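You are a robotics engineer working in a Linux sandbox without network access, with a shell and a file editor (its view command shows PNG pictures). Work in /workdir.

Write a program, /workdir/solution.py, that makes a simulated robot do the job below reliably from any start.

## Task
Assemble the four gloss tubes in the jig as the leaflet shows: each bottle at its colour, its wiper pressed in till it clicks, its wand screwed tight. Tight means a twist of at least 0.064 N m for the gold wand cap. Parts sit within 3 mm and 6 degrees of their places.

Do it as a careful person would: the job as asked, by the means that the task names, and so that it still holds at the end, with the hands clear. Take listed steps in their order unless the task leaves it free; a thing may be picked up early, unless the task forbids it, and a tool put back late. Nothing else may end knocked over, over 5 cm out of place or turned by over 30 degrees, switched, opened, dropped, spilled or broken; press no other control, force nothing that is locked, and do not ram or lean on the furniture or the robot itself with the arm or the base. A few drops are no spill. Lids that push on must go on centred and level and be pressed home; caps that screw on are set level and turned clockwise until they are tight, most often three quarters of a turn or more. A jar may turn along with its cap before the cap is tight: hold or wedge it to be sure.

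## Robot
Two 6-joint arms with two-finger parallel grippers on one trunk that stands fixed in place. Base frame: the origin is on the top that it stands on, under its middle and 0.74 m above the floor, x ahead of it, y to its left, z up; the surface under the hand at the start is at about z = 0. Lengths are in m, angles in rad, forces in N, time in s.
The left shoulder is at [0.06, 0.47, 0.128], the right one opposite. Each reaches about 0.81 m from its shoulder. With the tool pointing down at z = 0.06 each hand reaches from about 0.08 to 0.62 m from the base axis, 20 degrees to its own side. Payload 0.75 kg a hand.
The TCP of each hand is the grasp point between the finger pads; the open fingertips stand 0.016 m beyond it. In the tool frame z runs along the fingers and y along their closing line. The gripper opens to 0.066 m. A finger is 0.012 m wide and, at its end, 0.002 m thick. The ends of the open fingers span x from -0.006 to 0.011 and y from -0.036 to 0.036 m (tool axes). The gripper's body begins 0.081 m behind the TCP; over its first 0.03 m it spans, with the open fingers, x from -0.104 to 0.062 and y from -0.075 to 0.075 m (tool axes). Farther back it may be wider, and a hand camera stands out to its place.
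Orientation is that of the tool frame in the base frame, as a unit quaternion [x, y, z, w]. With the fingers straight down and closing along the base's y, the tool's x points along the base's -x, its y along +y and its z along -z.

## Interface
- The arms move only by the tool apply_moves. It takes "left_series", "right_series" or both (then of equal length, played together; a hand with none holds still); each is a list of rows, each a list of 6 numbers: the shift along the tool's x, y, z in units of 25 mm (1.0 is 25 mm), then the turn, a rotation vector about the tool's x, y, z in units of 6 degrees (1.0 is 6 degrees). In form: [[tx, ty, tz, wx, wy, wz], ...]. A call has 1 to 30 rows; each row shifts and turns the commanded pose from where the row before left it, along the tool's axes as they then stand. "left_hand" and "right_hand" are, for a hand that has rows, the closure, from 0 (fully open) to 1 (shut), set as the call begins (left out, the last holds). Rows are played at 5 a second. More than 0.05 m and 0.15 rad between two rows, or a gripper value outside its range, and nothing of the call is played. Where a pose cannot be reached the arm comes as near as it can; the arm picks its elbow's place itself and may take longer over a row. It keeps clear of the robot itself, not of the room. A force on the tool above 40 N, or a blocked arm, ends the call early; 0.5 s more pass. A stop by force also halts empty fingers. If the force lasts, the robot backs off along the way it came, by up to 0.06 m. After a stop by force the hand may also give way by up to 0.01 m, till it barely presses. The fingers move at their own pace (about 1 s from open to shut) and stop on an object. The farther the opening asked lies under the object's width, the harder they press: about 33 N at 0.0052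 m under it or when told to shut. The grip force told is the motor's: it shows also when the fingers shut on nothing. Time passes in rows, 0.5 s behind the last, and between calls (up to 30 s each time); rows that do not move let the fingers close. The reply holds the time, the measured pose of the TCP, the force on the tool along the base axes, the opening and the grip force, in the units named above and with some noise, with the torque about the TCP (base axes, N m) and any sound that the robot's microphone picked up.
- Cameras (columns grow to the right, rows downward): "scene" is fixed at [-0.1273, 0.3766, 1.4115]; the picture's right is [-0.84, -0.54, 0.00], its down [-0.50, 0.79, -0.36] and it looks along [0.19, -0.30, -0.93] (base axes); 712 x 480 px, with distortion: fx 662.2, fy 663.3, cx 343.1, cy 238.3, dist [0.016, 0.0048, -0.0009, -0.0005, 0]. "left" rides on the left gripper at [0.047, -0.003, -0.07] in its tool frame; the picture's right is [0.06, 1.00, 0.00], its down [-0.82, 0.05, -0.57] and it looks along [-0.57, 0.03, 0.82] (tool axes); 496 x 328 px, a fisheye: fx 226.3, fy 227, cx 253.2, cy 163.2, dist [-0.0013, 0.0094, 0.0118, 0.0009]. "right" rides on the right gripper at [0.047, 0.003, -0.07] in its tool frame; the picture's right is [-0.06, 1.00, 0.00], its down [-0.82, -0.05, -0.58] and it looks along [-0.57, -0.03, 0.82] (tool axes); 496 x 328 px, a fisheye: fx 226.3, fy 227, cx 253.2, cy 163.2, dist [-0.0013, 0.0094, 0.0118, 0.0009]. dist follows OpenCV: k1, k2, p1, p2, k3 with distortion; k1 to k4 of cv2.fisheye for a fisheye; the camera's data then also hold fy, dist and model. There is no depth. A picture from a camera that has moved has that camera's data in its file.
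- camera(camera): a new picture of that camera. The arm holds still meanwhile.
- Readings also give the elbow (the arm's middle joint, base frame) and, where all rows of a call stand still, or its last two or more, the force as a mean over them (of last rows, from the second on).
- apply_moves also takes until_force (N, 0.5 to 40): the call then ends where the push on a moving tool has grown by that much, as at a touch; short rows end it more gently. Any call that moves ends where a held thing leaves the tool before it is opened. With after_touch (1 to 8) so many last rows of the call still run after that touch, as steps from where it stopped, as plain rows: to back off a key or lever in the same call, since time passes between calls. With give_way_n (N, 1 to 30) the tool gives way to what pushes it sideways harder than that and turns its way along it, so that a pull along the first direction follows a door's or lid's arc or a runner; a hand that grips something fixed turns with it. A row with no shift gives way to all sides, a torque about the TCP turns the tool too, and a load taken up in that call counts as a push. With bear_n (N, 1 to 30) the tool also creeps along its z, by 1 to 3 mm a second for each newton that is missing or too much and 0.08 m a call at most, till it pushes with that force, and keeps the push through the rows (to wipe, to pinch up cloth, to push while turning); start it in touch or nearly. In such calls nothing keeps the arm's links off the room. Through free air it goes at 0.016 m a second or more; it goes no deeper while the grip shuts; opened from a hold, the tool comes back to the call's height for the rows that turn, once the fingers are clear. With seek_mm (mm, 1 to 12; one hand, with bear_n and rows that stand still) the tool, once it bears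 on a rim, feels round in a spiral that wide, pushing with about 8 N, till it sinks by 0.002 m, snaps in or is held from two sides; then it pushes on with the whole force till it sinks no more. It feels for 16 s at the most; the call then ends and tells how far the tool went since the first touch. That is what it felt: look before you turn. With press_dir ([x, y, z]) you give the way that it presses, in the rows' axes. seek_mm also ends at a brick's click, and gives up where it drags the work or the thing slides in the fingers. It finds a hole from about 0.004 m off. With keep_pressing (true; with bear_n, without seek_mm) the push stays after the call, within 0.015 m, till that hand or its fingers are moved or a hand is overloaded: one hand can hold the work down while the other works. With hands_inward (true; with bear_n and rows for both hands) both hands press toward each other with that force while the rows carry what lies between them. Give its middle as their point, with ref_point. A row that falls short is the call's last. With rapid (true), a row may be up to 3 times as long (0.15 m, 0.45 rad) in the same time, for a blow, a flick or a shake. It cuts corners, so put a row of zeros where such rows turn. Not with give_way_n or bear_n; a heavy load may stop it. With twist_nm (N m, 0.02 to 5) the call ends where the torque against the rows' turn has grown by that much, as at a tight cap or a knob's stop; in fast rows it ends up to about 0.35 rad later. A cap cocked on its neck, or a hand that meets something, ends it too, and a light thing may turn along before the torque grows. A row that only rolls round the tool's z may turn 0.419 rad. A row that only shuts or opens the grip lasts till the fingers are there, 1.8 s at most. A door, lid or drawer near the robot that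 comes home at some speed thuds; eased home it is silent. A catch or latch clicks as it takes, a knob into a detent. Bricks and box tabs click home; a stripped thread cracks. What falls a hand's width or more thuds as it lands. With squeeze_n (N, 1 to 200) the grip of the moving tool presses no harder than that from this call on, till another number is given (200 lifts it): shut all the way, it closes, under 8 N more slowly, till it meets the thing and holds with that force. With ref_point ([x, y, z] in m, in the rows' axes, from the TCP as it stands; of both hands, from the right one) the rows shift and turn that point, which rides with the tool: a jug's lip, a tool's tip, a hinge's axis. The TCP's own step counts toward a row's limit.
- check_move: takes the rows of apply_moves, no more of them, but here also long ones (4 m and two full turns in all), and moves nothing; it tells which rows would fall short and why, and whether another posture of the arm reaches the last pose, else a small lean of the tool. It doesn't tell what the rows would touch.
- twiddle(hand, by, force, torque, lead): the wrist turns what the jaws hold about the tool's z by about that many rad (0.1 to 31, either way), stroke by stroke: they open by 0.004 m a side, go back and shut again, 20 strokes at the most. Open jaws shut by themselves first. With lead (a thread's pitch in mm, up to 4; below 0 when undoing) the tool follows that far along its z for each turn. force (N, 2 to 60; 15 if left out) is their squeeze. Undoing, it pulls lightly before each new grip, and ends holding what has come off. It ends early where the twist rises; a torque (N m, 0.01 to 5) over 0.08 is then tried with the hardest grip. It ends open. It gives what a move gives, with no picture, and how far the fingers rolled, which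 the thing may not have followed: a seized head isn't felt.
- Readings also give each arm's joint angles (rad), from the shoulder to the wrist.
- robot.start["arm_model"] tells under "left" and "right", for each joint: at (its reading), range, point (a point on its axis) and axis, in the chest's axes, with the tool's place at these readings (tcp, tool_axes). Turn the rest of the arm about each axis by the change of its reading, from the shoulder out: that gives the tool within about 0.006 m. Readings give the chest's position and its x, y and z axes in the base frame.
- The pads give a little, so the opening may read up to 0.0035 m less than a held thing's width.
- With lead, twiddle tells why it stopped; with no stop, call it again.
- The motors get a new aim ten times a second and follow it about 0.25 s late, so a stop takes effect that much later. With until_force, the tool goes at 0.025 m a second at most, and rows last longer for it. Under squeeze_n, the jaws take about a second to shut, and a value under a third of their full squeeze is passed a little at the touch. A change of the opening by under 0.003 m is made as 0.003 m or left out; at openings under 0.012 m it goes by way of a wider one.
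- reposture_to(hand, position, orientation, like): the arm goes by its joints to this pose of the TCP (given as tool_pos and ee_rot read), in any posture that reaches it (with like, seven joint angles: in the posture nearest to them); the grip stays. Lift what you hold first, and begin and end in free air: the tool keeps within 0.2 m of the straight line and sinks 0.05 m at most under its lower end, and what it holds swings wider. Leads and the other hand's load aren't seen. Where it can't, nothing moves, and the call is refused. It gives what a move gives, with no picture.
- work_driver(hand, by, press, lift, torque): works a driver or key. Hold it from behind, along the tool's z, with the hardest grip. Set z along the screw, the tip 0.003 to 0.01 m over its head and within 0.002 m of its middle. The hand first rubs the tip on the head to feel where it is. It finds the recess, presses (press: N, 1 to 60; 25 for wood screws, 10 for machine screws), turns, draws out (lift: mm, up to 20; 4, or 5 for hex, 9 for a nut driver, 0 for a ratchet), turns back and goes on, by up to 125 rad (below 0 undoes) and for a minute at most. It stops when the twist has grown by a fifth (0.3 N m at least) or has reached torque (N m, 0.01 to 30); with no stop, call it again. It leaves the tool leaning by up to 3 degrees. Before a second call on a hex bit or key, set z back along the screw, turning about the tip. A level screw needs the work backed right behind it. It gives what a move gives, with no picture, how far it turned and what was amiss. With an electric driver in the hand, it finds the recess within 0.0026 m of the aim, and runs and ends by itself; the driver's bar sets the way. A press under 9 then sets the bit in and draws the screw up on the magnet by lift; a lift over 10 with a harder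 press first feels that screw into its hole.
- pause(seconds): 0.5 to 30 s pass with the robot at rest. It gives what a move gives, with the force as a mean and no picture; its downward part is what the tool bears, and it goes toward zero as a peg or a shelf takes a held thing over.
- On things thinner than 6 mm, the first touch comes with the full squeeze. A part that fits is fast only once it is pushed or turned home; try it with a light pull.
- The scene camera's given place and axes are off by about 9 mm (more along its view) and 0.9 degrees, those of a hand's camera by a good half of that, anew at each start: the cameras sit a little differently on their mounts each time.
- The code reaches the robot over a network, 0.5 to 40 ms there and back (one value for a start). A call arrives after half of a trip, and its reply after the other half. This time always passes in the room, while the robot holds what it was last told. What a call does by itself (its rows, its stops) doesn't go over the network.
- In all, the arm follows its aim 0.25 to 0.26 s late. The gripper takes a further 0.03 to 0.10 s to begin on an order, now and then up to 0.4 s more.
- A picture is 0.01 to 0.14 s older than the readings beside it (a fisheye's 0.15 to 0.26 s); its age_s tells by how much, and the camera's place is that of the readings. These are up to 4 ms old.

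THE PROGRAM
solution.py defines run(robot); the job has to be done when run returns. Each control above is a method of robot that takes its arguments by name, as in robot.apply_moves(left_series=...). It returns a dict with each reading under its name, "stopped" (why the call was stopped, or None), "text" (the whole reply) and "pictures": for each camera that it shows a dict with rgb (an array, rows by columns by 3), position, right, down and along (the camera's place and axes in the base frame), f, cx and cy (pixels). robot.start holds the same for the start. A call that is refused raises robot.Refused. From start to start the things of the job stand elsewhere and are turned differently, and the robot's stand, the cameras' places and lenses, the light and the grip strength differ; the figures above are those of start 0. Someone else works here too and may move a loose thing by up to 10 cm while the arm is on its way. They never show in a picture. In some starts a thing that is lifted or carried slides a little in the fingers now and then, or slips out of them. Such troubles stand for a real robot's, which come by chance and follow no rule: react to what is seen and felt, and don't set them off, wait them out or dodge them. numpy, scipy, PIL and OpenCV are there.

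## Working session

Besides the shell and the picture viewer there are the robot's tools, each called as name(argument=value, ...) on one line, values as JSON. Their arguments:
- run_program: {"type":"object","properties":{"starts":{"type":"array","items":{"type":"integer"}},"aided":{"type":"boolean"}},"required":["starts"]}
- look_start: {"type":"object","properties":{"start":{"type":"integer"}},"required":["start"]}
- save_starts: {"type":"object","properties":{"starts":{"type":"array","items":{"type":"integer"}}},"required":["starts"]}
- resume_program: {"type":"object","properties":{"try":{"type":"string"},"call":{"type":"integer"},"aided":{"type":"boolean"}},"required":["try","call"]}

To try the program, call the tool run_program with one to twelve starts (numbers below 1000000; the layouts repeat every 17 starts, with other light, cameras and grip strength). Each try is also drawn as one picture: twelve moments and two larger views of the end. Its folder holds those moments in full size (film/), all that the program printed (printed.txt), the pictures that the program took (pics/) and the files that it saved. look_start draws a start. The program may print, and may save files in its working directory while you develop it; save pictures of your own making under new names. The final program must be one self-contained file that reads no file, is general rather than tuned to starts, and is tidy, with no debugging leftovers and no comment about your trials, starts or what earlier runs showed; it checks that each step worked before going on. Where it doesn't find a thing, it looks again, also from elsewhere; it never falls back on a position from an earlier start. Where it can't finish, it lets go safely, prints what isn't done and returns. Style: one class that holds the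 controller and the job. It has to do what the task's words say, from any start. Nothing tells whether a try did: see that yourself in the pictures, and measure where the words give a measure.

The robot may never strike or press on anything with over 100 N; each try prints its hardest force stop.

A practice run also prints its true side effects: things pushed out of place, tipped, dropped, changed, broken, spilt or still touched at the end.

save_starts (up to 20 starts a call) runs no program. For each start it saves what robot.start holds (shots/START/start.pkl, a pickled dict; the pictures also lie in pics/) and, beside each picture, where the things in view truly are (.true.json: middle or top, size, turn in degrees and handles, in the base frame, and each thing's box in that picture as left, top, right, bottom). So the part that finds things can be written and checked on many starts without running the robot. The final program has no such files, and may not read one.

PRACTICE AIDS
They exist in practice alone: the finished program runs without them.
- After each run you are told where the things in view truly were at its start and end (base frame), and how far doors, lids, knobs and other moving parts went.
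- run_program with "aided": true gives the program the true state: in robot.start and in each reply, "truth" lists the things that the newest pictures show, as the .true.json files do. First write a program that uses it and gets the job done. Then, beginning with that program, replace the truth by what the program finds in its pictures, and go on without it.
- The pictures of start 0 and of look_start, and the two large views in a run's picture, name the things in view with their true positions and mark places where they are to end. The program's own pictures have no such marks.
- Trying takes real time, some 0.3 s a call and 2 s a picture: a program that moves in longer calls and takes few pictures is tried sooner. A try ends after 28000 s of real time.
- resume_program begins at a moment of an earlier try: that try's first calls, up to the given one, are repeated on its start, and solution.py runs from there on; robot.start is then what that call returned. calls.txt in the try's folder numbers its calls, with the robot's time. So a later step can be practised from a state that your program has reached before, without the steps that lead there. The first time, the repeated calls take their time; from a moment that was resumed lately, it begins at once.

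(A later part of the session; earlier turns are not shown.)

```bash
cd /workdir && cat src/00_head.py src/10_geom.py src/20_world.py
```

```text
"""Assembles four lip-gloss tubes in a jig: bottles, then wipers, then wands.

Lengths are in metres and angles in radians. A pose is a 4 x 4 matrix in the base frame.
A part's z axis points the way that is up in the finished tube.
"""
import collections
import contextlib
import itertools
import re
from types import SimpleNamespace as Record

import cv2
import numpy as np
from numpy.linalg import inv, norm
from scipy.optimize import least_squares
from scipy.spatial.transform import Rotation

MM = 0.001
DEG = np.pi / 180
MM_DEG = np.array([MM] * 3 + [DEG] * 3)  # units of a shift and a turn
UP = np.array([0.0, 0.0, 1.0])
X, Y, Z = 0, 1, 2


# ---------------------------------------------------------------- geometry (all of it takes batches)

def unit(v):
    return v / (norm(v, axis=-1, keepdims=True) + 1e-12)


def turn(axis, angle):
    """Rotation about a coordinate axis."""
    angle = np.asarray(angle, float)
    i, j = (axis + 1) % 3, (axis + 2) % 3
    R = np.zeros(angle.shape + (3, 3))
    R[..., axis, axis] = 1
    R[..., i, i] = R[..., j, j] = np.cos(angle)
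    R[..., j, i], R[..., i, j] = np.sin(angle), -np.sin(angle)
    return R


def rot(vector):
    return Rotation.from_rotvec(vector).as_matrix()


def rotvec(R):
    return Rotation.from_matrix(R).as_rotvec()


def pose(position=(0, 0, 0), R=np.eye(3)):
    position = np.asarray(position, float)
    T = np.zeros(np.broadcast_shapes(position.shape[:-1], R.shape[:-2]) + (4, 4))
    T[..., :3, :3], T[..., :3, 3], T[..., 3, 3] = R, position, 1
    return T


def place(T, points):
    """Points given in the frame T, in the frame that T is given in."""
    return np.asarray(points, float) @ np.swapaxes(T[..., :3, :3], -1, -2) + T[..., None, :3, 3]


def spot(T, point):
    return place(T, [point])[..., 0, :]


def raised(T, height):
    return pose(T[..., :3, 3] + np.multiply.outer(height, UP), T[..., :3, :3])


def levelled(T):
    """A pose as it would be flat on the mat."""
    return pose(T[:3, 3] * [1, 1, 0], turn(Z, np.arctan2(T[1, 0], T[0, 0])))


def between(A, B, step=10 * MM):
    """Poses on the straight way from A (left out) to B."""
    shift, twist = B[:3, 3] - A[:3, 3], rotvec(A[:3, :3].T @ B[:3, :3])
    count = int(max(norm(shift) / step, norm(twist) / 0.1)) + 1
    share = np.arange(1, count + 1)[:, None] / count
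    return pose(A[:3, 3] + share * shift, A[:3, :3] @ rot(share * twist))


def grid(*axes):
    return np.array(list(itertools.product(*axes)), float)


def yaws(step, end=360, begin=0):
    return pose(R=turn(Z, np.arange(begin, end, step) * DEG))


def root(matrix):
    values, vectors = np.linalg.eigh(matrix)
    return (vectors * np.sqrt(np.maximum(values, 0))).T


# ---------------------------------------------------------------- the arms

SIDE = {"left": 1, "right": -1}
OTHER = {"left": "right", "right": "left"}
SHOULDER = {hand: np.array([0.06, 0.47 * side, 0.128]) for hand, side in SIDE.items()}
UPPER_ARM, FOREARM, HAND, ELBOW_BEND = np.hypot(0.3, 0.06), 0.3, 0.2, np.arctan2(0.06, 0.3)
FLANGE_TO_TOOL = turn(Y, np.pi / 2)
TOOL_DOWN = turn(Y, np.pi)
JOINT_LOW = np.array([-2.8, -1.6, 0.5, -2.85, 0.35, -2.97])  # off the stops and the singular postures
JOINT_HIGH = np.array([2.8, 1.1, 2.85, 2.85, 2.08, 2.97])
FULL_OPENING = 66 * MM
PAD = np.array([3.5, 0, 16]) * MM  # the middle of the fingertips' ends, in the tool frame
CAMERA_MOUNT = {"left": pose([0.0475, -0.0029, -0.0703], rot([-0.48971, -0.46059, 1.45974])),
                "right": pose([0.0475, 0.0029, -0.0703], rot([-0.46884, -0.4975, 1.57463]))}
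# A finger's cross sections in mm: z, the range of x, the range of y beyond half the opening.
FINGER = np.array([[16, -1.5, 8.4, 0, 2], [9, -4, 10, 0.7, 5], [0, -7.5, 11.5, 1.6, 8.6], [-12, -12, 14, 2.8, 13.7],
                   [-26, -17, 19, 4.2, 19.5], [-42, -23, 24, 5.8, 26], [-62, -25, 25, 3, 32]])
# The rest of the hand as balls in mm: x, y, z, radius.
HAND_BALLS = np.array([[0, y, -90, 27] for y in (-52, -26, 0, 26, 52)]
                      + [[50, 0, -78, 17], [35, 0, -102, 24], [-45, 0, -110, 26], [0, 0, -128, 42],
                         [0, 0, -165, 40], [0, 0, -200, 40], [-80, 0, -102, 32]]) * MM


def skeleton(hand, q):
    """Tool pose, elbow and wrist at the joint angles q."""
    side, q = -SIDE[hand], np.asarray(q, float)
    waist = turn(Z, side * q[..., 0])
    forearm = waist @ turn(Y, q[..., 1] + q[..., 2] - np.pi / 2)
    elbow = SHOULDER[hand] + UPPER_ARM * (waist @ turn(Y, q[..., 1] + ELBOW_BEND - np.pi / 2))[..., 0]
    wrist = elbow + FOREARM * forearm[..., 0]
    R = forearm @ turn(X, side * q[..., 3]) @ turn(Y, q[..., 4]) @ turn(X, side * q[..., 5]) @ FLANGE_TO_TOOL
    return pose(wrist + HAND * R[..., 2], R), elbow, wrist


def forward(hand, q):
    return skeleton(hand, q)[0]


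def inverse(hand, T):
    """Joint angles for a tool pose; out of reach they show a straight elbow."""
    side = -SIDE[hand]
    x, y, z = np.moveaxis(T[..., :3, 3] - HAND * T[..., :3, 2] - SHOULDER[hand], -1, 0)
    cosine = (x * x + y * y + z * z - UPPER_ARM ** 2 - FOREARM ** 2) / (2 * UPPER_ARM * FOREARM)
    bend, waist = np.arccos(np.clip(cosine, -1, 1)), np.arctan2(y, x)
    shoulder = (np.pi / 2 - ELBOW_BEND - np.arctan2(z, np.hypot(x, y))
                - np.arctan2(FOREARM * np.sin(bend), UPPER_ARM + FOREARM * np.cos(bend)))
    elbow = bend + ELBOW_BEND
    forearm = turn(Z, waist) @ turn(Y, shoulder + elbow - np.pi / 2)
    W = np.swapaxes(forearm, -1, -2) @ T[..., :3, :3] @ FLANGE_TO_TOOL.T
    return np.stack([side * waist, shoulder, elbow, side * np.arctan2(W[..., 1, 0], -W[..., 2, 0]),
                     np.arccos(np.clip(W[..., 0, 0], -1, 1)), side * np.arctan2(W[..., 0, 1], W[..., 0, 2])], -1)


def joint_room(q):
    return np.minimum(q - JOINT_LOW, JOINT_HIGH - q).min(-1)


def finger_corners(opening):
    """The corners of both fingers' cross sections in the tool frame, by finger and section."""
    one = np.array([grid(s[1:3], s[3:5], s[:1]) for s in FINGER]) * MM + [0, opening / 2, 0]
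    return np.array([one * [1, -1, 1], one])


def finger_points(opening):
    """Points all over both fingers."""
    corners = finger_corners(opening)
    rings = np.concatenate([corners, (corners[:, :, :2] + corners[:, :, 2:]) / 2], 2)
    return np.concatenate([rings, (rings[:, 1:] + rings[:, :-1]) / 2], 1).reshape(-1, 3)


def arm_balls(hand, q, balls):
    """Centres and radii of balls that cover the hand and the arm, after those given in the tool frame."""
    T, elbow, wrist = skeleton(hand, q)
    balls = np.vstack([balls, HAND_BALLS])
    links = [elbow + share * (wrist - elbow) for share in np.linspace(0, 0.85, 7)]
    links += [elbow + share * (SHOULDER[hand] - elbow) for share in (0.15, 0.3, 0.45)]
    centres = np.concatenate([place(T, balls[:, :3]), np.stack(links, -2)], -2)
    return centres, np.r_[balls[:, 3], np.full(len(links), 35 * MM)]


def self_clearance(hand, q):
    """Room between the forearm and the block that stands out from the back of the hand."""
    T, elbow, wrist = skeleton(hand, q)
    block, along = spot(T, HAND_BALLS[-1, :3]) - wrist, unit(elbow - wrist)
    nearest = along * np.maximum(np.sum(block * along, -1, keepdims=True), 0)
    return norm(block - nearest, axis=-1) - 55 * MM


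def shoulder_load(hand, q):
    """Rough gravity torque on the shoulder, which its friction grows with."""
    T, elbow, wrist = skeleton(hand, q)
    reach = norm((np.array([wrist, spot(T, [0, 0, -0.1])]) - SHOULDER[hand])[:, :2], axis=1)
    return 2.3 * np.sin(q[1] + ELBOW_BEND) + reach @ [4.6, 7.1]



PARKED = {hand: inverse(hand, pose([0.27, 0.36 * side, 0.24], turn(Z, -0.5 * side) @ TOOL_DOWN)) for hand, side in SIDE.items()}


# ---------------------------------------------------------------- the things (sizes in mm)

def solid(lower, upper, cue=None, spacing=2.0):
    """A convex piece between two rings of corners, whose outline shows in pictures as a step in one cue."""
    lower, upper = corners = np.array([lower, upper], float) * MM
    low, high = corners.min((0, 1)), corners.max((0, 1))
    after, top = np.roll(lower, -1, 0), np.tile(UP, (len(lower), 1))
    sides = unit(np.cross(after - lower, upper - lower))
    edges = []
    for rows in ((lower, after, sides, -top), (upper, np.roll(upper, -1, 0), sides, top),
                 (lower, upper, sides, np.roll(sides, 1, 0))):
        for a, b, one, two in zip(*rows):
            count = round(norm(b - a) / MM / spacing + 0.3) if cue else 0
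            edges += [(a + (b - a) * (i + 0.5) / count, unit(b - a), one, two) for i in range(count)]
    normals = np.vstack([sides, -top[0], top[0]])
    return Record(cue=cue, edges=np.reshape(edges, (-1, 4, 3)), normals=normals, round=len(lower) > 4,
                  levels=np.sum(normals * np.vstack([lower, lower[0], upper[0]]), 1),
                  middle=(low + high) / 2, half=(high - low) / 2)


def oblong(x, y, z):
    return [(x[0], y[0], z), (x[1], y[0], z), (x[1], y[1], z), (x[0], y[1], z)]


def block(x, y, z, cue=None, **options):
    return solid(oblong(x, y, z[0]), oblong(x, y, z[1]), cue, **options)


def drum(radius, z, cue=None, lower_radius=None):
    ring = 1.004 * turn(Z, np.arange(24) * 15 * DEG)[:, :, 0]
    return solid(ring * (lower_radius or radius) + z[0] * UP, ring * radius + z[1] * UP, cue)


def moved(pieces, shift):
    return [Record(cue=piece.cue, edges=piece.edges + np.outer([1, 0, 0, 0], shift), normals=piece.normals, round=piece.round,
                   levels=piece.levels + piece.normals @ shift, middle=piece.middle + shift, half=piece.half)
            for piece in pieces]


def distance(points, pieces, T):
    """How far points are from a thing."""
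    local, gaps = (points - T[:3, 3]) @ T[:3, :3], []
    for piece in pieces:
        if piece.round:
            x, y, z = np.moveaxis(local - piece.middle, -1, 0)
            outside = np.stack([np.hypot(x, y), np.abs(z)], -1) - piece.half[1:]
        else:
            outside = local @ piece.normals.T - piece.levels
        gaps.append(norm(np.maximum(outside, 0), axis=-1) + np.minimum(outside.max(-1), 0))
    return np.min(gaps, 0)


def balls_around(pieces, T):
    """Balls (centre, radius) that cover a slender thing."""
    balls = np.array([[*(piece.middle + share * piece.half * UP), norm(piece.half[:1 if piece.round else 2])]
                      for piece in pieces for share in (-1, 0, 1)])
    return np.c_[place(T, balls[:, :3]), balls[:, 3]]


COLOURS = ("purple", "orange", "red", "pink")
POCKET_Y = dict(zip(COLOURS, (-87, -29, 29, 87)))
POCKETS = {colour: np.array([8, y, 10]) * MM for colour, y in POCKET_Y.items()}  # their floors, in the jig's frame
TENT = oblong((-94, 96), (-210, 210), 0), oblong((42, 48), (-210, 210), 265)
SHAPES = {
    "jig": [block((-33, 33), (-120, 120), (0, 34)),
            block((-33, 33), (-120, 120), (33.9, 34), "bright", spacing=5)]
    + [block((-28.2, -13.5), (y - 16.5, y + 16.5), (33.9, 34), colour, spacing=7) for colour, y in POCKET_Y.items()],
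    "rack": [block((-57.5, 57.5), (-105, 105), (0, 8), "solid", spacing=10),
             block((27.5, 57.5), (-105, 105), (0, 68), "solid", spacing=10),
             block((27.5, 57.5), (-105, 105), (67.9, 68), "bright", spacing=10)],
    "board": [block((-60, 60), (-60, 60), (0, 16), "solid", spacing=8),
              block((-60, 60), (-60, 60), (15.9, 16), "bright", spacing=8)],
    "leaflet": [solid(*TENT, "solid", spacing=16)],
    "wiper": [drum(6, (0, 11.3), "solid"), drum(7.9, (11.3, 12.5), "bright"), drum(5.25, (12.4, 12.5), "dark"),
              drum(3, (0, 0.1), "dark")],
    "wand": [drum(11, (0, 31), "gold"), drum(2.75, (-50, 0), "bright"), drum(2.75, (-56, -50), "bright", 1)],
    **{colour: [block((-11.8, 11.8), (-11.8, 11.8), (0, 62), colour, spacing=3), drum(7.9, (62, 73), colour),
                drum(6.15, (72.9, 73), "dark")] for colour in COLOURS}}
# What a search goes by: of the leaflet only the front edge stands out against the mat.
TEMPLATES = {**SHAPES, "leaflet": [solid(*TENT), block((-94, -30), (-213, 213), (0, 0.1), "solid", spacing=16)]}
NAMES = {**{kind: kind for kind in SHAPES}, **{colour: colour + " bottle" for colour in COLOURS}}
FURNITURE = ("jig", "rack", "board", "leaflet")
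LEVELS = {"rack": (8, 68), "board": (6, 16), "jig": (34,)}  # the heights at which things may rest on them
ARM_FOOT = [block((-105, 90), (-100, 100), (0, 25)), block((-65, 65), (-65, 65), (0, 110))]
MAST = block((-250, 45), (-45, 45), (0, 800))
FIXTURES = [MAST, *(piece for shoulder in SHOULDER.values() for piece in moved(ARM_FOOT, shoulder * [1, 1, 0]))]
KEEP_OUT = [moved([drum(95, (-55, 65))], shoulder)[0] for shoulder in SHOULDER.values()]  # the robot stops a hand here
AREA = np.array([[-0.1, -0.58], [0.66, 0.58]])  # the corners of the part of the mat that the arms work over


def wall(x):
    return block((x, x + 300), (-900, 900), (0, 900))


UNSEEN = [block((-300, 800), (-700, 700), (0, 105)), block((400, 800), (-250, 350), (0, 200)),
          block((440, 800), (-250, 350), (0, 270)), wall(570)]  # where things may be before they have been seen


def resting(kind):
    """The ways in which a thing can rest at height 0 with its main piece over the origin, each in all its turns."""
    def stance(tilt, height, turns):
        R = turn(Y, tilt * DEG)
        return turns @ pose(height * MM * UP - R @ SHAPES[kind][0].middle * [1, 1, 0], R)

    if kind == "wiper":
        return [stance(0, 0, yaws(360)), stance(80, 5.9, yaws(20)), stance(180, 12.5, yaws(360))]
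    if kind == "wand":
        return [stance(90, 11, yaws(6)), stance(0, 0, yaws(360))]
    if kind in COLOURS:
        return [stance(0, 0, yaws(15, 90)), stance(90, 12, yaws(10))]
    return [stance(0, 0, {"board": yaws(4, 90), "leaflet": yaws(3, 60, -60)}.get(kind, yaws(4)))]


def middle(kind, T):
    return spot(T, SHAPES[kind][0].middle)


def look_alikes(kind, T):
    """A pose and those that can be mistaken for it: a wiper on its side looks much the same whichever way it points."""
    if kind != "wiper" or abs(T[2, 2]) > 0.7:
        return T[None]
    return pose(middle(kind, T)) @ yaws(30) @ pose(-middle(kind, T)) @ T


def supported(kind, T, stance):
    """A measured pose, put back to the height and the tilt of the stance that it was found in."""
    heading = rotvec(T[:3, :3] @ stance[:3, :3].T)[2]
    return pose(middle(kind, T) * [1, 1, 0], turn(Z, heading)) @ pose(-middle(kind, stance) * [1, 1, 0]) @ stance


def rests_on(centre, level, furniture):
    """Whether a thing with its middle here can rest at a level: borne by the mat or by furniture, and not buried in it."""
    def gap(height):
        return min((distance(np.r_[centre[:2], height], *thing) for thing in furniture), default=np.inf)

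    return gap(centre[2]) > 2 * MM and (gap(level - 2 * MM) < MM if level else gap(4 * MM) > -3 * MM)


def pad_pieces(opening):
    """The parts of the fingers whose outline the hand's camera sees."""
    def ring(side, z, x_low, x_high, *y):
        return oblong((x_low, x_high), sorted(side * (np.array(y) + opening / 2 / MM)), z)

    sections = (((-12, -11.75, 13.95, 2.8, 13.7), (16, -1.5, 8.4, 0, 2)), ((-40, -22, 0, 5.6, 14), (-12, -11.75, 5, 2.8, 9)))
    return [solid(ring(side, *lower), ring(side, *upper), "dark") for lower, upper in sections for side in (1, -1)]


# ---------------------------------------------------------------- how the parts are handled

EMPTY, BOTTLE_IN, WIPER_IN, WIPER_HOME, WAND_IN, TIGHT = range(6)  # the stages of a tube
TO_DO = ("its bottle is not in the jig", "it has no wiper", "its wiper has not clicked home", "it has no wand",
         "its wand is not screwed tight")
NECK_TOP, WIPER_TOP, CAP_TOP, PITCH = 73 * MM, 12.5 * MM, 31 * MM, 3 * MM


def parts_of(colour, stage):
    """The parts of a tube at a stage, with their heights over the pocket's floor."""
    parts = [(colour, 0), ("wiper", (63 if stage == WIPER_IN else 62) * MM), ("wand", (69 if stage == WAND_IN else 63) * MM)]
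    return parts[:(0, 1, 2, 2, 3, 3)[stage]]


def assembled(parts):
    return [piece for kind, height in parts for piece in moved(SHAPES[kind], height * UP)]


def holds(leans, heights, depth, width, openings, cost=0.0):
    """Ways to take a part: the fingers lean against its axis, which they meet at a height and reach past by a depth."""
    return [Record(tool=pose(height * MM * UP, turn(Y, lean * DEG) @ TOOL_DOWN) @ pose(depth * MM * UP - PAD), cost=cost,
                   point=PAD - depth * MM * UP, width=width * MM, opening=opening * MM)
            for lean in leans for height in heights for opening in openings]


# For each kind: its holds, the step of its symmetry, its squeeze, its lowest point, how far the fingers must rise to be
# clear of it, and its heights over its seat: where it enters, where it is felt on the way down, where it may be let go.
HANDLING = {
    "wiper": Record(holds=holds((0, 15, 30), [11.9], 4.8, 16, (32, 25)) + holds((50, 62), [11.9], 4, 16, (32, 25), 0.3)
                    + holds((125, 140), [5.5], 2, 12, (30,), 1),
                    step=15, squeeze=15, foot=0, clear=15 * MM, entry=10 * MM, way_in=np.array([5, 0]) * MM, home=7.8 * MM),
    "wand": Record(holds=holds((0, 61, 70, 84), [16], 6, 22, (38, 29)) + holds((61, 78), (9, 23), 6, 22, (36, 29), 0.5)
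                   + holds((100, 118), [16], 6, 22, (36, 29), 1) + holds((90, 112), [-10], 4, 5.5, [13], 2)
                   + holds((66, 90, 114), (-21, -34), 4, 5.5, [13], 2.5),
                   step=15, squeeze=200, foot=-56 * MM, clear=28 * MM, entry=62 * MM,
                   way_in=np.array([56, 50, 36, 20, 8, -1]) * MM, home=6 * MM),
    **dict.fromkeys(COLOURS, Record(
        holds=holds((0, -14), [55], 7, 24, (44, 34)) + holds([28], [55], 7, 24, (44, 34), 0.2)
        + holds((45, 60, 80), [51], 7, 24, (44, 34), 0.4),
        step=90, squeeze=200, foot=0, clear=35 * MM, entry=24 * MM, way_in=np.array([18, 12, 4, -3]) * MM, home=13 * MM))}
```

```bash
cd /workdir && cat src/30_vision.py
```

```text
# ---------------------------------------------------------------- pictures

MAT_COLOUR = np.array([0.62, 1.0, 0.82])
# How things look once the mat has its colour: the logs of red and of blue over green, then the spread along and
# across the way from grey to there.
TINTS = {"mat": (-0.48, -0.2, 0.14, 0.06), "plain": (0.0, -0.03, 0.08, 0.06), "purple": (0.6, 0.85, 0.35, 0.14),
         "orange": (0.62, -0.75, 0.4, 0.13), "red": (1.35, 0.1, 0.35, 0.14), "pink": (0.5, 0.2, 0.14, 0.08),
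         "gold": (0.22, -1.2, 0.5, 0.16)}
SHADES = np.array([[0.3, 0.59, 0.11], [0.14, -0.12, -0.02], [-0.05, -0.09, 0.14]], "f4").T  # colour edges are less true
CUES = (*COLOURS, "gold", "solid", "bright", "dark")
ONE = 64  # images are kept as small integers, in which this stands for 1


def blur(image, sigma):
    return cv2.GaussianBlur(image, (0, 0), sigma)


def sample(image, pixels):
    """An image's values at pixels in any arrangement; nothing outside it."""
    flat = pixels.reshape(-1, 2).astype("f4")
    rows = np.resize(flat, (len(flat) // 512 + 1, 512, 2))
    values = cv2.remap(image, rows, None, cv2.INTER_LINEAR, borderMode=cv2.BORDER_CONSTANT)
    return values.reshape(-1, *image.shape[2:])[:len(flat)].reshape(pixels.shape[:-1] + image.shape[2:]) / np.float32(ONE)


def mat_colour(pictures):
    """The colour of the green mat as a camera shows it."""
    rgb = np.vstack([blur(picture["rgb"], 1.5)[::4, ::4].reshape(-1, 3) for picture in pictures]) + 1.0
    green = rgb[(rgb[:, 1] > 1.15 * rgb[:, 0]) & (rgb[:, 1] > rgb[:, 2]) & (rgb[:, 1] > 60)]
    return np.median(green / green[:, 1:2], 0)


def cue_images(rgb):
    """For each cue, how much of it every pixel has."""
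    logs = np.log(blur(rgb, 0.8) + 6)
    tint = logs[..., ::2] - logs[..., 1:2]
    odds = {}
    for name, (red, blue, along, across) in TINTS.items():
        way, off = unit(np.array([red, blue], "f4")), tint - np.array([red, blue], "f4")
        odds[name] = (1 + ((off @ way / along) ** 2 + (off[..., ::-1] @ (way * [1, -1]) / across) ** 2) / 6) ** -4
    total = sum(odds.values()) + 0.01
    light = blur(rgb, 0.6).mean(2)
    lit = np.clip(light / 15 - 1.5, 0, 1)
    cues = {name: odd / total * lit for name, odd in odds.items()}
    level = 1.5 * np.log1p(light / 20)
    cues.update(solid=1 - cues["mat"], bright=level, dark=4 - level)
    return np.array([np.clip(cues[name] * ONE + 0.5, 0, 255).astype("u1") for name in CUES])


def picture_of(picture, balance):
    """A picture's lens, its shades in linear light, and its cues."""
    rgb = (picture["rgb"] * balance).astype("f4")
    shades = blur(np.minimum(rgb / 255, 1.4) ** 2.2 @ SHADES, 0.7) * 240 * ONE
    return dict(lens=picture, shades=shades.astype("i2"), cues=cue_images(rgb))


def project(view, points):
    """Where points show in a fisheye picture."""
    lens, T = view.lens, view.pose.astype(points.dtype)
    x, y, z = np.moveaxis((points - T[:3, 3]) @ T[:3, :3], -1, 0)
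    radius = np.sqrt(x * x + y * y) + 1e-9
    angle = np.minimum(np.arctan2(radius, z), 1.5)
    scale = angle * np.polyval(np.array([*lens["dist"][::-1], 1], points.dtype), angle * angle) / radius
    return np.stack([x * scale * lens["f"] + lens["cx"], y * scale * lens["fy"] + lens["cy"]], -1)


def clear_pixels(view, mount, opening):
    """The pixels inside the lens's circle that the fingers don't cover."""
    clear = np.zeros(view.shades.shape[:2], "u1")
    cv2.circle(clear, (round(view.lens["cx"]), round(view.lens["cy"])), 245, ONE, -1)
    clear[:3], clear[-3:], clear[:, :3], clear[:, -3:] = 0, 0, 0, 0
    for finger in project(Record(lens=view.lens, pose=mount), finger_corners(opening)):
        for pair in zip(finger, finger[1:]):
            cv2.fillConvexPoly(clear, cv2.convexHull(np.vstack(pair).round().astype("i4")), 0)
    return cv2.erode(clear, np.ones((3, 3)))


def hidden(points, eye, things):
    """Which points lie behind (or inside) things, each given as its pieces and its pose."""
    covered = np.zeros(len(points), bool)
    for pieces, T in things:
        ends = (np.vstack([points, eye]) - T[:3, 3]) @ T[:3, :3]
        for piece in pieces:
            heights = ends @ piece.normals.T - piece.levels + 0.3 * MM
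            if piece.half[2] > 0.3 * MM and heights.min(0).max() < 0:
                here, there = heights[:-1], heights[-1]
                crossing = here / (here - there + 1e-12)
                enter = np.where(here > 0, np.where(there > 0, 2, crossing), 0).max(1)
                covered |= enter < np.where(there > 0, crossing, 1).min(1)
    return covered


def outline(view, pieces, T, others=()):
    """Points of the pieces' outlines that a view shows: in the thing's frame, in the picture, the outward directions
    there, and their cues."""
    edges = np.vstack([piece.edges for piece in pieces])
    cues = np.concatenate([[CUES.index(piece.cue)] * len(piece.edges) for piece in pieces if piece.cue])
    sight = spot(inv(T), view.pose[:3, 3]) - edges[:, 0]
    rim = np.sum(sight * edges[:, 2], 1) * np.sum(sight * edges[:, 3], 1) < 0
    edges, cues = edges[rim], cues[rim]
    points = place(T, edges[:, 0])
    pixels = project(view, points)
    along, out = (project(view, points + MM * way @ T[:3, :3].T) - pixels for way in (edges[:, 1], edges[:, 2] + edges[:, 3]))
    normals = unit(along)[:, ::-1] * [1, -1]
    normals *= np.sign(np.sum(normals * out, 1, keepdims=True))
    shown = ((sample(view.clear, pixels + 2 * normals) * sample(view.clear, pixels - 2 * normals) > 0.9)
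             & ~hidden(points, view.pose[:3, 3], [(pieces, T), *others]))
    return edges[shown, 0], pixels[shown], normals[shown], cues[shown]


def find_edges(view, pixels, normals, cues, reach):
    """Looks along each outward direction for the place where the cue falls. Gives the way there, and how clear it is."""
    steps = np.arange(-reach - 2, reach + 2.1, 0.5)
    line = pixels[:, None] + steps[:, None] * normals[:, None]
    beside = [line + side * normals[:, None, ::-1] * [1, -1] for side in (-0.7, 0.7)]
    layer = cues[:, None, None] * [0, view.cues.shape[1]]
    cue = sum(sample(view.cues.reshape(-1, view.cues.shape[2]), points + layer) for points in beside) / 2
    shades = sum(sample(view.shades, points) for points in beside) / 2
    clear = sample(view.clear, line)
    fall = (cue[:, 1:-7] - cue[:, 7:-1]) * clear[:, 1:-7] * clear[:, 7:-1]
    slope = norm(shades[:, 3:-5] - shades[:, 5:-3], axis=-1)
    steps = steps[4:-4]
    best = np.argmax(np.clip(fall, 0, 0.6) * np.sqrt(slope) * np.exp(-0.5 * (steps / reach) ** 2), 1)[:, None]
    weights = np.maximum(slope - 0.6 * np.take_along_axis(slope, best, 1), 0) * (np.abs(steps - steps[best]) < 1.6)
    clarity = np.clip(np.take_along_axis(fall, best, 1)[:, 0] / 0.15 - 0.5, 0, 1)
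    return weights @ steps / (weights.sum(1) + 1e-9), clarity * (np.abs(steps[best[:, 0]]) < reach)


def nudged(T, frame, step):
    return frame @ pose(step[..., :3], rot(step[..., 3:])) @ inv(frame) @ T


def fit(views, pieces, T, spread, frame=None, reaches=(6, 4, 3, 2, 2), others=(), sway=0.01):
    """Moves a thing till its outline lies on the pictures' edges.

    It may shift and turn by about `spread`, in the axes of `frame`, and each picture may shift by `sway` pixels.
    The result tells the pose, how well it is known, how many points of the outline show, and what share found an edge.
    """
    frame = pose(T[:3, 3]) if frame is None else frame
    prior = np.diag(np.r_[spread, [sway] * 2 * len(views)] ** -2.0)
    step = np.zeros(len(prior))
    for reach in reaches:
        near = nudged(T, frame, step[:6] + 1e-4 * np.eye(7, 6))
        rows = []
        for view, shift in zip(views, np.eye(len(prior))[6:].reshape(len(views), 2, -1)):
            points, pixels, normals, cues = outline(view, pieces, near[6], others)
            J = normals @ shift
            J[:, :6] = np.sum((project(view, place(near[:6], points)) - pixels) * normals, -1).T / 1e-4
            rows.append((J, *find_edges(view, pixels + shift @ step, normals, cues, reach)))
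        J, gaps, clarity = map(np.concatenate, zip(*rows))
        change = np.zeros(len(prior))
        for scale in np.geomspace(reach / 1.5, max(reach / 4, 0.7), 5):
            weights = 0.5 * clarity / (1 + ((gaps - J @ change) / scale) ** 2) ** 2
            known = J.T @ (J * weights[:, None])
            change = np.linalg.solve(known + prior, J.T @ (weights * gaps) - prior @ step)
        step += change
    found = clarity * (np.abs(gaps - J @ change) < 1.1)
    return Record(pose=nudged(T, frame, step[:6]), known=known[:6, :6], shown=len(gaps), share=found.sum() / (len(gaps) + 5))


def plan_of(views, points, cues):
    """The cues at points of the room, as a mean over the views that counts the near ones most."""
    total = np.zeros((len(cues) + 1,) + points.shape[:-1], "f4")
    for view in views:
        squares = np.sum((points - view.pose[:3, 3].astype("f4")) ** 2, -1)
        near = squares < 0.42 ** 2
        if near.any():
            pixels = project(view, points[near])
            weight = sample(view.clear, pixels) * (0.04 / squares[near]) ** 3
            total[:, near] += [weight * sample(view.cues[CUES.index(cue)], pixels) for cue in cues] + [weight]
    return dict(zip(cues, total[:-1] / np.where(total[-1] > 1e-3, total[-1], np.nan)))


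def sweep(views, pieces, stances, centre, extent, cell, count):
    """Slides a thing's outline from above over plans of an area, in each stance. Gives the most telling poses."""
    cues = sorted({"solid", *(piece.cue for piece in pieces if piece.cue)})
    rim = int(max(np.abs(place(stances, piece.edges[:, 0])[..., :2]).max(initial=0) for piece in pieces) / cell) + 4
    nx, ny = (np.asarray(extent) / cell).astype(int)
    floor = np.moveaxis(np.mgrid[-nx - rim:nx + rim + 1, -ny - rim:ny + rim + 1, 0:1][..., 0], 0, -1) * cell + [*centre[:2], 0]
    plans, best, which = {}, np.zeros((2 * nx + 1, 2 * ny + 1), "f4"), 0

    def shifted(cue, point):
        layer = round(point[2] / (2 * cell))
        if layer not in plans:
            plans[layer] = plan_of(views, (floor + UP * layer * 2 * cell).astype("f4"), cues)
        i, j = np.round(point[:2] / cell).astype(int) + rim
        return plans[layer][cue][i:i + 2 * nx + 1, j:j + 2 * ny + 1]

    for number, T in enumerate(stances):
        marks = []
        for piece in pieces:
            edges = piece.edges @ T[:3, :3].T
            edges = edges[(edges[:, 2, 2] > 0.01) != (edges[:, 3, 2] > 0.01)]
            edges = edges[~hidden(edges[:, 0] + T[:3, 3], T[:3, 3] + 10 * UP, [(pieces, T)])]
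            if len(edges) > 7 and np.linalg.eigvalsh(np.cov(edges[:, 0, :2].T))[0] > (1.6 * MM) ** 2:
                edges = edges[np.linspace(0, len(edges) - 1, min(len(edges), 16)).astype(int)]
                points, outward = edges[:, 0] + T[:3, 3], unit((edges[:, 2] + edges[:, 3]) * [1, 1, 0]) * cell * 0.8
                fall = sum(np.fmin(np.fmax(shifted(piece.cue, point - out) - shifted(piece.cue, point + out), 0), 0.5)
                           for point, out in zip(points, outward)) / len(points)
                inside = 0.7 * points[::2] + 0.3 * np.r_[spot(T, piece.middle)[:2], points[:, 2].mean()]
                fill = sum(np.fmin(shifted(piece.cue if piece.cue in TINTS else "solid", point), 1) for point in inside) / len(inside)
                marks.append(np.sqrt(fall) * fill)
        score = (sum(marks) / len(marks)) ** 2 * (0.5 + 0.5 * np.min(marks, 0) / (np.max(marks, 0) + 1e-6))
        best, which = np.maximum(score, best), np.where(score > best, number, which)
    peaks = np.argwhere((best == cv2.dilate(best, np.ones((7, 7)))) & (best > 0.04))
    peaks = sorted(map(tuple, peaks), key=lambda peak: -best[peak])[:count]
    return [(best[peak], pose(floor[rim:, rim:][peak]) @ stances[which[peak]]) for peak in peaks]


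def best_views(views, pieces, T, others, count=5):
    """The views that show a thing best."""
    points = place(T, np.vstack([piece.edges[::7, 0] for piece in pieces]))
    worth = [np.mean(sample(view.clear, project(view, points)) * ~hidden(points, view.pose[:3, 3], others))
             / norm(view.pose[:3, 3] - T[:3, 3]) ** 2 for view in views]
    return [views[i] for i in np.argsort(worth)[::-1][:count] if worth[i] > 0]


def best_fit(views, pieces, starts, spread, point, **options):
    """The best of the fits from several first guesses, each turning about a point of the thing."""
    return max((fit(views, pieces, T, spread, pose(spot(T, point)), **options) for T in starts), key=lambda found: found.share)


def fit_mount(hand, views):
    """Where a camera sits on its hand, from the open fingers, which stay put while the background changes."""
    rgb = np.percentile([view.lens["rgb"] for view in views], 80, axis=0)
    view = Record(**picture_of({**views[0].lens, "rgb": rgb}, 1), pose=CAMERA_MOUNT[hand], clear=np.full(rgb.shape[:2], ONE, "u1"))
    pieces, spread = pad_pieces(FULL_OPENING), np.array([5 * MM] * 3 + [0.35 * DEG] * 3)
    found = max((fit([view], pieces, pose(shift), spread, view.pose, (12, 8, 5, 3, 2, 2))
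                 for shift in grid(*[(-6 * MM, 0, 6 * MM)] * 3)), key=lambda found: found.share)
    return Record(pose=inv(found.pose) @ view.pose, weight=root(found.known + np.diag(spread ** -2)), share=found.share)


def sight_jig(view, centre, extent):
    """The jig as a single picture shows it to its camera, or None."""
    for _, T in sweep([view], SHAPES["jig"], yaws(5), centre, extent, 6 * MM, 1):
        found = fit([view], SHAPES["jig"], T, [15 * MM] * 3 + [4 * DEG] * 3, reaches=(10, 7, 5, 3, 2, 2))
        if found.share > 0.7 and found.shown > 100:
            doubt = inv(found.known + np.eye(6)) + np.diag([0.3 * MM] * 3 + [0.1 * DEG] * 3) ** 2
            return Record(hand=view.hand, joints=view.joints, camera=view.pose, pose=found.pose, weight=root(inv(doubt)),
                          worth=found.share * found.shown)
    return None


def adjust(sightings, mounts):
    """The joints' offsets, the cameras' mounts and the jig's pose that agree best with all sightings of the jig.

    Also tells for each hand how many of its sightings agree with them.
    """
    def unpack(x):
        arms = {hand: (y[:6], mounts[hand].pose @ pose(y[6:9], rot(y[9:]))) for hand, y in zip(SIDE, x[3:].reshape(2, 12))}
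        return arms, pose([x[0], x[1], 0], turn(Z, x[2]))

    def misses(x):
        (arms, jig), rows = unpack(x), []
        for seen in sightings:
            offset, mount = arms[seen.hand]
            T = seen.camera @ inv(forward(seen.hand, seen.joints + offset) @ mount) @ jig
            rows.append(seen.weight @ np.r_[T[:3, 3] - seen.pose[:3, 3], rotvec(T[:3, :3] @ seen.pose[:3, :3].T)])
        for hand, y in zip(SIDE, x[3:].reshape(2, 12)):
            rows += [y[:6] / [0.02, 0.02, 0.02, 0.06, 0.03, 0.06], mounts[hand].weight @ y[6:]]
        return np.concatenate(rows)

    T = max(sightings, key=lambda seen: seen.worth).pose
    result = least_squares(misses, np.r_[T[:2, 3], np.arctan2(T[1, 0], T[0, 0]), np.zeros(24)], loss="soft_l1", x_scale=0.01)
    agreeing = [seen.hand for seen, miss in zip(sightings, result.fun.reshape(-1, 6)) if norm(miss) < 7]
    return *unpack(result.x), {hand: agreeing.count(hand) for hand in SIDE}
```

```bash
cd /workdir && cat src/50_motion.py
```

```text
# ---------------------------------------------------------------- the job

SURVEY = np.array([(0.36, 0.44), (0.22, 0.47), (0.14, 0.37), (0, 0.36), (0.1, 0.24), (0.3, 0.29), (0.41, 0.21), (0.22, 0.12)])
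# The left hand's views of the jig: distance, then slant, bearing and heading in degrees. The right hand's mirror them.
JIG_VIEWS = ((0.27, 0, 0, 0), (0.2, 25, 0, 0), (0.2, 25, 180, 20), (0.23, 30, 90, -90), (0.21, 15, 180, -170),
             (0.24, 48, 60, -100), (0.24, 48, 125, -50))
LIFT = np.array([2.5, 8, 25, 55, 85]) * MM  # heights over a grasp on the way down to it
TIGHT_TWIST = 0.064  # N m


class Setback(Exception):
    """A step did not work; the job looks again and tries anew."""


class GlossTubeJob:
    def __init__(self, robot):
        self.robot = robot
        self.reading = robot.start
        self.random = np.random.default_rng(0)
        self.arms = {hand: self.new_arm(hand) for hand in SIDE}
        # The furniture and the loose parts; the pose of one that is not `seen` is out of date.
        self.things = [Record(kind=kind, pieces=SHAPES[kind], pose=None, seen=False, doubts=0)
                       for kind in (*FURNITURE, *COLOURS, *["wiper", "wand"] * len(COLOURS))]
        self.jig = self.things[0]
        self.stages = dict.fromkeys(COLOURS, EMPTY)
        self.askew = dict.fromkeys(COLOURS, False)  # whether a tube's wiper sat askew when it was last seen
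        self.fixtures = FIXTURES + UNSEEN
        self.clutter = np.zeros((0, 2))  # spots where something lies that is no part of the job
        self.views = []
        self.hints = []  # kinds of things, with spots to look for them
        self.clicks = 0
        self.tries = 0  # how often the present step has failed

    # ------------------------------------------------------------ controller

    def new_arm(self, hand):
        """What is known of an arm: its calibration, its joints' friction, and the pose that it is aimed at."""
        aim, q = self.read_pose(hand), self.joints(hand)
        if aim[2, 2] < -np.cos(2 * DEG):  # an arm that is aimed straight down sags at its shoulder
            q[1] = np.pi - q[2] - q[4]
            aim = forward(hand, q)
        return Record(offset=np.zeros(6), mount=CAMERA_MOUNT[hand], balance=1, aim=aim, way=np.zeros(6), bias=np.zeros(6),
                      play=np.array([2.5, 9, 5, 2.5, 2.5, 3]) * 1e-3, held=None)

    def read_pose(self, hand):
        return pose(self.reading[hand + "_tool_pos"], Rotation.from_quat(self.reading[hand + "_ee_rot"]).as_matrix())

    def joints(self, hand):
        return inverse(hand, self.read_pose(hand))

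    def opening(self, hand):
        return self.reading[hand + "_grip_width"]

    def tool(self, hand):
        """Where the tool truly is."""
        return forward(hand, self.joints(hand) + self.arms[hand].offset)

    def posture(self, hand, T):
        """What the joints read when the tool truly is at T."""
        return inverse(hand, T) - self.arms[hand].offset

    def play(self, hand, aims, **options):
        """Sends aims as rows. Tells whether all of them were played."""
        arm = self.arms[hand]
        for first in range(0, len(aims), 30):
            chain = np.array([arm.aim, *aims[first:first + 30]])
            steps = inv(chain[:-1]) @ chain[1:]
            rows = np.c_[steps[:, :3, 3] / (25 * MM), rotvec(steps[:, :3, :3]) / (6 * DEG)]
            self.reading = self.robot.apply_moves(**{hand + "_series": rows.tolist()}, **options)
            self.clicks += len(re.findall("heard.*(snap|click)", self.reading["text"]))
            arm.aim = chain[-1]
            if self.reading["stopped"] or "out of reach" in self.reading["text"]:
                arm.aim, arm.way = self.read_pose(hand), np.zeros(6)
                return False
        return True

    def drive(self, hand, commands, **options):
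        """Takes the aim through joint commands, in rows as long as they may be."""
        aims, last = [], inverse(hand, self.arms[hand].aim)
        for command in commands:
            for count in itertools.count(1):
                chain = forward(hand, np.linspace(last, command, count + 1))
                steps = inv(chain[:-1]) @ chain[1:]
                if norm(steps[:, :3, 3], axis=1).max() < 0.045 and norm(rotvec(steps[:, :3, :3]), axis=1).max() < 0.147:
                    break
            aims.extend(chain[1:])
            last = command
        return self.play(hand, aims, **options)

    def lag(self, hand, q):
        """How far a command must lead each joint for the joint to reach q, going its present way."""
        arm = self.arms[hand]
        lead = arm.bias + arm.play * arm.way
        lead[1] += shoulder_load(hand, q) * (0.0014 * arm.way[1] - 0.0012) + 0.002
        return lead

    def follow(self, hand, postures, learn=True, **options):
        """Leads the joints through postures against their friction; free moves teach it more of that friction."""
        arm = self.arms[hand]
        begin = last = self.joints(hand)
        commands = []
        for q in postures:
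            moving = np.abs(q - last) > 0.0025
            arm.way = np.where(moving, np.sign(q - last), arm.way)
            last = np.where(moving, q, last)
            commands.append(q + self.lag(hand, q))
        done = self.drive(hand, commands, **options)
        if done and learn:
            miss = np.clip(postures[-1] - self.joints(hand), -0.01, 0.01) * (np.abs(postures[-1] - begin) > 0.005)
            arm.bias += 0.3 * miss
            arm.play = np.maximum(arm.play + 0.1 * miss * arm.way, 0.001)
        return done

    def glide(self, hand, T, step=15 * MM, **options):
        """Moves the tool straight to T."""
        postures = self.posture(hand, between(self.tool(hand), T, step))
        if joint_room(postures).min() < -0.13:
            raise Setback("a straight move is out of reach")
        return self.follow(hand, postures, **options)

    def miss(self, hand, T, point=PAD):
        """Shift of a point of the tool, and turn, that are still to go to T."""
        now = self.tool(hand)
        return np.r_[spot(T, point) - spot(now, point), rotvec(T[:3, :3] @ now[:3, :3].T)]

    def settle(self, hand, T, point=PAD, slack=(0.7 * MM, 1.2 * MM), tries=4):
        """Brings a point of the tool to its place at T, moving as few joints as will do."""
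        arm = self.arms[hand]
        slack = np.array([slack[0], slack[0], slack[1], DEG, DEG, DEG])
        for _ in range(tries):
            error = self.miss(hand, T, point) / slack
            if np.abs(error).max() < 1:
                return
            q, now = self.joints(hand), self.tool(hand)
            near = forward(hand, q + arm.offset + 1e-4 * np.eye(6))
            J = (np.c_[spot(near, point) - spot(now, point), rotvec(near[:, :3, :3] @ now[:3, :3].T)] / slack).T / 1e-4
            subsets = J * grid(*[(0, 1)] * 6)[1:, None, :]
            across = np.swapaxes(subsets, 1, 2)
            steps = (inv(across @ subsets + 400 * np.eye(6)) @ across) @ error
            doubt = np.where(np.sign(steps) == arm.way, 0.001, 0.002)
            step = steps[np.argmin(np.sum((steps @ J.T - error) ** 2, 1) + np.sum((subsets * doubt[:, None]) ** 2, (1, 2)))]
            turning = (step != 0) & (np.sign(step) != arm.way)
            arm.way = np.where(turning, np.sign(step), arm.way)
            self.drive(hand, [np.where(turning, q + self.lag(hand, q), inverse(hand, arm.aim)) + step])

    def relax(self, hand):
        """Takes the push off the joints, so that the tool stays put while the fingers move."""
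        self.arms[hand].way, q = np.zeros(6), self.joints(hand)
        self.drive(hand, [q + self.lag(hand, q)])

    def fingers(self, hand, opening, **options):
        """Opens or shuts the fingers on the spot."""
        self.play(hand, [self.arms[hand].aim], **{hand + "_hand": 1 - opening / FULL_OPENING}, **options)

    def roll(self, hand, angle, advance=0.0, **options):
        """Rolls the hand about the fingers' axis, clockwise as it sees it, while it advances along that axis."""
        shares = np.linspace(0, 1, int(abs(angle) / 0.4) + 2)[1:]
        return self.play(hand, self.arms[hand].aim @ pose(np.outer(shares * advance, UP), turn(Z, shares * angle)), **options)

    def rest(self):
        self.reading = self.robot.pause(seconds=0.5)

    # ------------------------------------------------------------ planning

    def known(self, *left_out):
        """The pieces and poses of the things whose places are known."""
        return [(thing.pieces, thing.pose) for thing in self.things
                if thing.pose is not None and (thing.seen or thing.kind in FURNITURE) and not any(thing is t for t in left_out)]

    def clearance(self, hand, q, opening, ignore=None, floor=0.0, underway=False):
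        """How near the arm comes to anything, up to 40 mm, at each of the postures q.

        When it is under way its load counts too, and the other arm where it stands instead of where it parks.
        """
        arm, other = self.arms[hand], OTHER[hand]
        balls = np.pad(np.vstack([finger_points(width) for width in np.atleast_1d(opening)]), ((0, 0), (0, 1)))
        if underway and arm.held:
            balls = np.vstack([balls_around(arm.held.pieces, arm.held.grip), balls])
        centres, radii = arm_balls(hand, q + arm.offset, balls)
        radii[len(balls):] += 5 * MM
        gaps = np.minimum(centres[..., 2] - radii - floor, 40 * MM)
        fixtures = self.fixtures + ([] if underway else KEEP_OUT)
        for pieces, T in self.known(ignore) + [([piece], np.eye(4)) for piece in fixtures]:
            ends = np.array([piece.middle + side * piece.half for piece in pieces for side in (-1, 1)])
            away = centres - spot(T, (ends.min(0) + ends.max(0)) / 2)
            near = np.einsum("...i,...i", away, away) < (norm(np.ptp(ends, axis=0)) / 2 + radii + gaps.min(1, keepdims=True)) ** 2
            if near.any():
                gaps[near] = np.minimum(gaps[near], distance(centres[near], pieces, T) - radii[np.nonzero(near)[1]])
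        others, sizes = arm_balls(other, self.joints(other) if underway else PARKED[other], [[0, 0, -0.02, 0.04]])
        apart = norm(centres[:, len(balls) - 1:, None] - others, axis=-1) - radii[len(balls) - 1:, None] - sizes - 25 * MM
        return np.min([gaps.min(1), apart.min((1, 2)), self_clearance(hand, q + arm.offset) + 20 * MM], 0)

    def route(self, hand, goal, opening):
        """Postures by which the arm gets to a goal posture, high over the mat and well clear of everything."""
        begin, held = self.joints(hand), self.arms[hand].held
        options = dict(opening=opening, floor=45 * MM, underway=True)
        ends = np.minimum(self.clearance(hand, np.array([begin, goal]), **options) - 2 * MM, 30 * MM)
        lift = np.array([0, -1, 0.3, 0, 0.3, 0])
        routes = [[begin, goal]]
        for amount in (0.1, 0.2, 0.35, 0.5):
            routes += [[begin, (begin + goal) / 2 + amount * lift, goal], [begin, begin + amount * lift, goal],
                       [begin, goal + amount * lift, goal], [begin, begin + amount * lift, goal + amount * lift, goal]]
        for spread in np.linspace(0, 0.55, 400):
            amounts, shares = self.random.uniform(0, 0.5, 2), self.random.uniform(0, 1, 6)
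            halfway = begin + shares * (goal - begin) + self.random.normal(0, spread, 6) + amounts.mean() * lift
            routes.append([begin, begin + amounts[0] * lift / 2, halfway, goal + amounts[1] * lift / 2, goal])
        for corners, care in zip(routes, np.linspace(1, 0.2, len(routes))):
            corners = [begin, *(np.clip(q, JOINT_LOW, JOINT_HIGH) for q in corners[1:-1]), goal]
            path = np.vstack([np.linspace(a, b, int(np.abs(b - a).max() / 0.04) + 2) for a, b in zip(corners, corners[1:])])
            if held and held.kind in COLOURS:  # an open bottle stays about upright
                upright = (forward(hand, path) @ held.grip)[:, 2, 2]
                if upright.min() < min(upright[0], upright[-1]) - 0.3:
                    continue
            gone = np.abs(path[:, None] - [begin, goal]).max(-1)
            needed = np.minimum((ends + care * 0.06 * np.maximum(gone - 0.03, 0)).min(1), care * 30 * MM)
            if np.all(self.clearance(hand, path, **options) >= needed):
                return corners[1:]
        raise Setback("no free way for the %s arm" % hand)

    def travel(self, hand, goal, opening=None):
        """Goes to a posture through free air, easing in; empty fingers may change their opening on the way."""
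        options = {} if opening is None else {hand + "_hand": 1 - opening / FULL_OPENING}
        corners = [self.joints(hand)] + self.route(hand, goal, max(self.opening(hand), opening or 0))
        left = np.abs(goal - corners[-2]).max()
        easing = [goal + (corners[-2] - goal) * rest / left for rest in (0.05, 0.012) if left > 1.3 * rest]
        if not self.follow(hand, corners[1:-1] + easing + [goal], **options):
            raise Setback("the %s arm was stopped on its way" % hand)

    def park(self, hand):
        if np.abs(PARKED[hand] - self.joints(hand)).max() > 0.1:
            self.travel(hand, PARKED[hand])

    def viewpoint(self, hand, target, distance, slant=0.0, bearing=0.0, heading=None):
        """A free posture from which the camera sees a point from about this distance, slant and bearing."""
        outward = np.arctan2(*(np.asarray(target) - SHOULDER[hand])[1::-1])
        headings = outward + np.arange(-120, 121, 30) * DEG if heading is None else heading + np.arange(-30, 31, 15) * DEG
        yaw, lean_x, lean_y, scale = grid(headings, *[np.arange(-45, 46, 15) * DEG] * 2, (1, 0.8, 1.25)).T
        lean = rot(np.c_[lean_x, lean_y, 0 * yaw]) @ rot(slant * np.array([-np.sin(bearing), np.cos(bearing), 0]))
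        R = lean @ turn(Z, yaw) @ turn(Y, 12 * DEG) @ TOOL_DOWN  # puts the point above the fingers in the picture
        eyes = target + lean[:, :, 2] * distance * scale[:, None]
        q = self.posture(hand, pose(eyes - R @ self.arms[hand].mount[:3, 3], R))
        cost = (4 * np.hypot(lean_x, lean_y) + 3 * np.abs(np.log(scale)) + 0.4 * np.abs(q - self.joints(hand)).max(1)
                + (0.3 if heading is None else 1.5) * np.abs(yaw - np.mean(headings)))
        order = [i for i in np.argsort(cost) if joint_room(q[i]) > 0][:200]
        if order:
            free = self.clearance(hand, q[order], FULL_OPENING, floor=60 * MM, underway=True) > 20 * MM
            if free.any():
                return q[order[np.argmax(free)]]
        return None

    def before_mat(self, hand, T):
        """A free posture near T in which the camera sees the held part against the bare mat."""
        arm, shifts = self.arms[hand], grid(*[np.arange(-0.12, 0.121, 0.03)] * 2, (0, 0.04))
        eye, things = (T @ arm.mount)[:3, 3], [*self.known(), (self.fixtures, np.eye(4))]
        outline = np.vstack([piece.edges[::5, 0] for piece in arm.held.pieces]) * [2, 2, 1.1]
        rays = unit(place(T @ arm.held.grip, outline) - eye)
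        cost = np.array([hidden(there + rays * there[2] / np.maximum(-rays[:, 2:], 0.3), there, things).mean()
                         for there in eye + shifts]) + 2 * norm(shifts, axis=1)
        q = self.posture(hand, pose(shifts) @ T)
        free = (joint_room(q) > 0) & (self.clearance(hand, q, self.opening(hand), underway=True) > 15 * MM)
        return q[np.argmin(cost + 2 * ~free)]

    def approaches(self, hand, tools, rises, opening, ignore=None, stay=0.1):
        """How awkward it is to come straight down to each of some tool poses; infinite where it can't be done."""
        q = self.posture(hand, raised(tools[:, None], rises))
        room, lean = joint_room(q).min(1), np.arccos(np.clip(-tools[:, 2, 2], -1, 1))
        cost = lean ** 2 + 3 * np.abs(tools[:, 2, 1]) + np.exp(-room / 0.12) + stay * np.abs(q[:, -1] - self.joints(hand)).max(1)
        able = (room > 0) & (lean < 75 * DEG) & (np.ptp(q, axis=1).max(1) < 1)
        cost[~able] = np.inf
        if able.any():
            gaps = self.clearance(hand, q[able].reshape(-1, 6), opening, ignore).reshape(-1, len(rises))
            brush = np.maximum(0.5 - gaps.min(1) / MM, 0)  # where there is no other way, a finger may brush a neighbour
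            cost[able] += np.where(brush < 4.5, 2 * brush + 5 * np.exp(-gaps[:, 1:].min(1) / (4 * MM)), np.inf)
            tips = place(tools, finger_corners(np.max(opening))[:, 0].reshape(-1, 3))
            low = np.isfinite(cost) & (tips[..., 2].min(1) < 10 * MM)
            if low.any():  # keep the fingertips off whatever else lies on the mat
                cost[low] += 2 * np.nan_to_num(plan_of(self.views, tips[low].astype("f4"), ["solid"])["solid"]).mean(1)
        return Record(cost=cost, tools=tools, tops=q[:, -1])

    def choices(self, hand, kind, T, rises, **options):
        """For each hold of a part at T, the approaches to it from all round its axis."""
        way = HANDLING[kind]
        return [self.approaches(hand, T @ yaws(way.step) @ hold.tool, rises, (hold.opening, hold.width), **options)
                for hold in way.holds]

    def best_grasp(self, hand, kind, takes, leaves):
        """The hold and the approach that suit both ends of a move best; after a failure, chance has a say."""
        grasps = []
        for hold, take, leave in zip(HANDLING[kind].holds, takes, leaves):
            cost = take.cost + np.min(leave.cost + 0.1 * np.abs(take.tops[:, None] - leave.tops).max(-1), 1)
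            cost += hold.cost + self.random.uniform(0, 0.7 * self.tries, len(cost))
            i = np.argmin(cost)
            grasps.append(Record(cost=cost[i], hand=hand, hold=hold, tool=take.tools[i], top=take.tops[i], leaves=leaves))
        return min(grasps, key=lambda grasp: grasp.cost)

    def free_spots(self, near):
        """Some spots of bare mat with room around them, the nearest to a point first."""
        spots = grid(np.arange(0.14, 0.43, 0.02), np.arange(-0.38, 0.39, 0.02), [0])
        disc = grid(*[np.arange(-0.048, 0.05, 0.008)] * 2, [0])
        clutter = plan_of(self.views, (spots[:, None] + disc[norm(disc, axis=1) < 0.05]).astype("f4"), ["solid"])["solid"]
        room = np.min([distance(spots, pieces, T) for pieces, T in self.known()], 0)
        room = np.minimum(room, distance(spots, FIXTURES, np.eye(4)) - 0.06)
        cost = norm(spots - near, axis=1) - 2 * np.minimum(room, 0.1) + 4 * np.nan_to_num(clutter, nan=1).mean(1)
        chosen = []
        for i in np.argsort(cost):
            if room[i] > 0.055 and all(norm(spots[i] - other) > 0.08 for other in chosen):
                chosen.append(spots[i])
        return chosen[:8]

    def resting_places(self, kind, near):
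        """Poses in which a part can be set down on the mat, to be taken again."""
        stances, places = resting(kind), []
        stances = [*stances[0][::15], *(stances[1][::6] if kind == "wiper" else [])]
        for free, stance in itertools.product(self.free_spots(near), stances):
            balls = balls_around(SHAPES[kind], stance)
            offset = free - (balls[:, :3].min(0) + balls[:, :3].max(0)) * [0.5, 0.5, 0]
            if min((distance(balls[:, :3] + offset, *thing) - balls[:, 3]).min() for thing in self.known()) > 15 * MM:
                places.append(pose(offset) @ stance)
        return places
```

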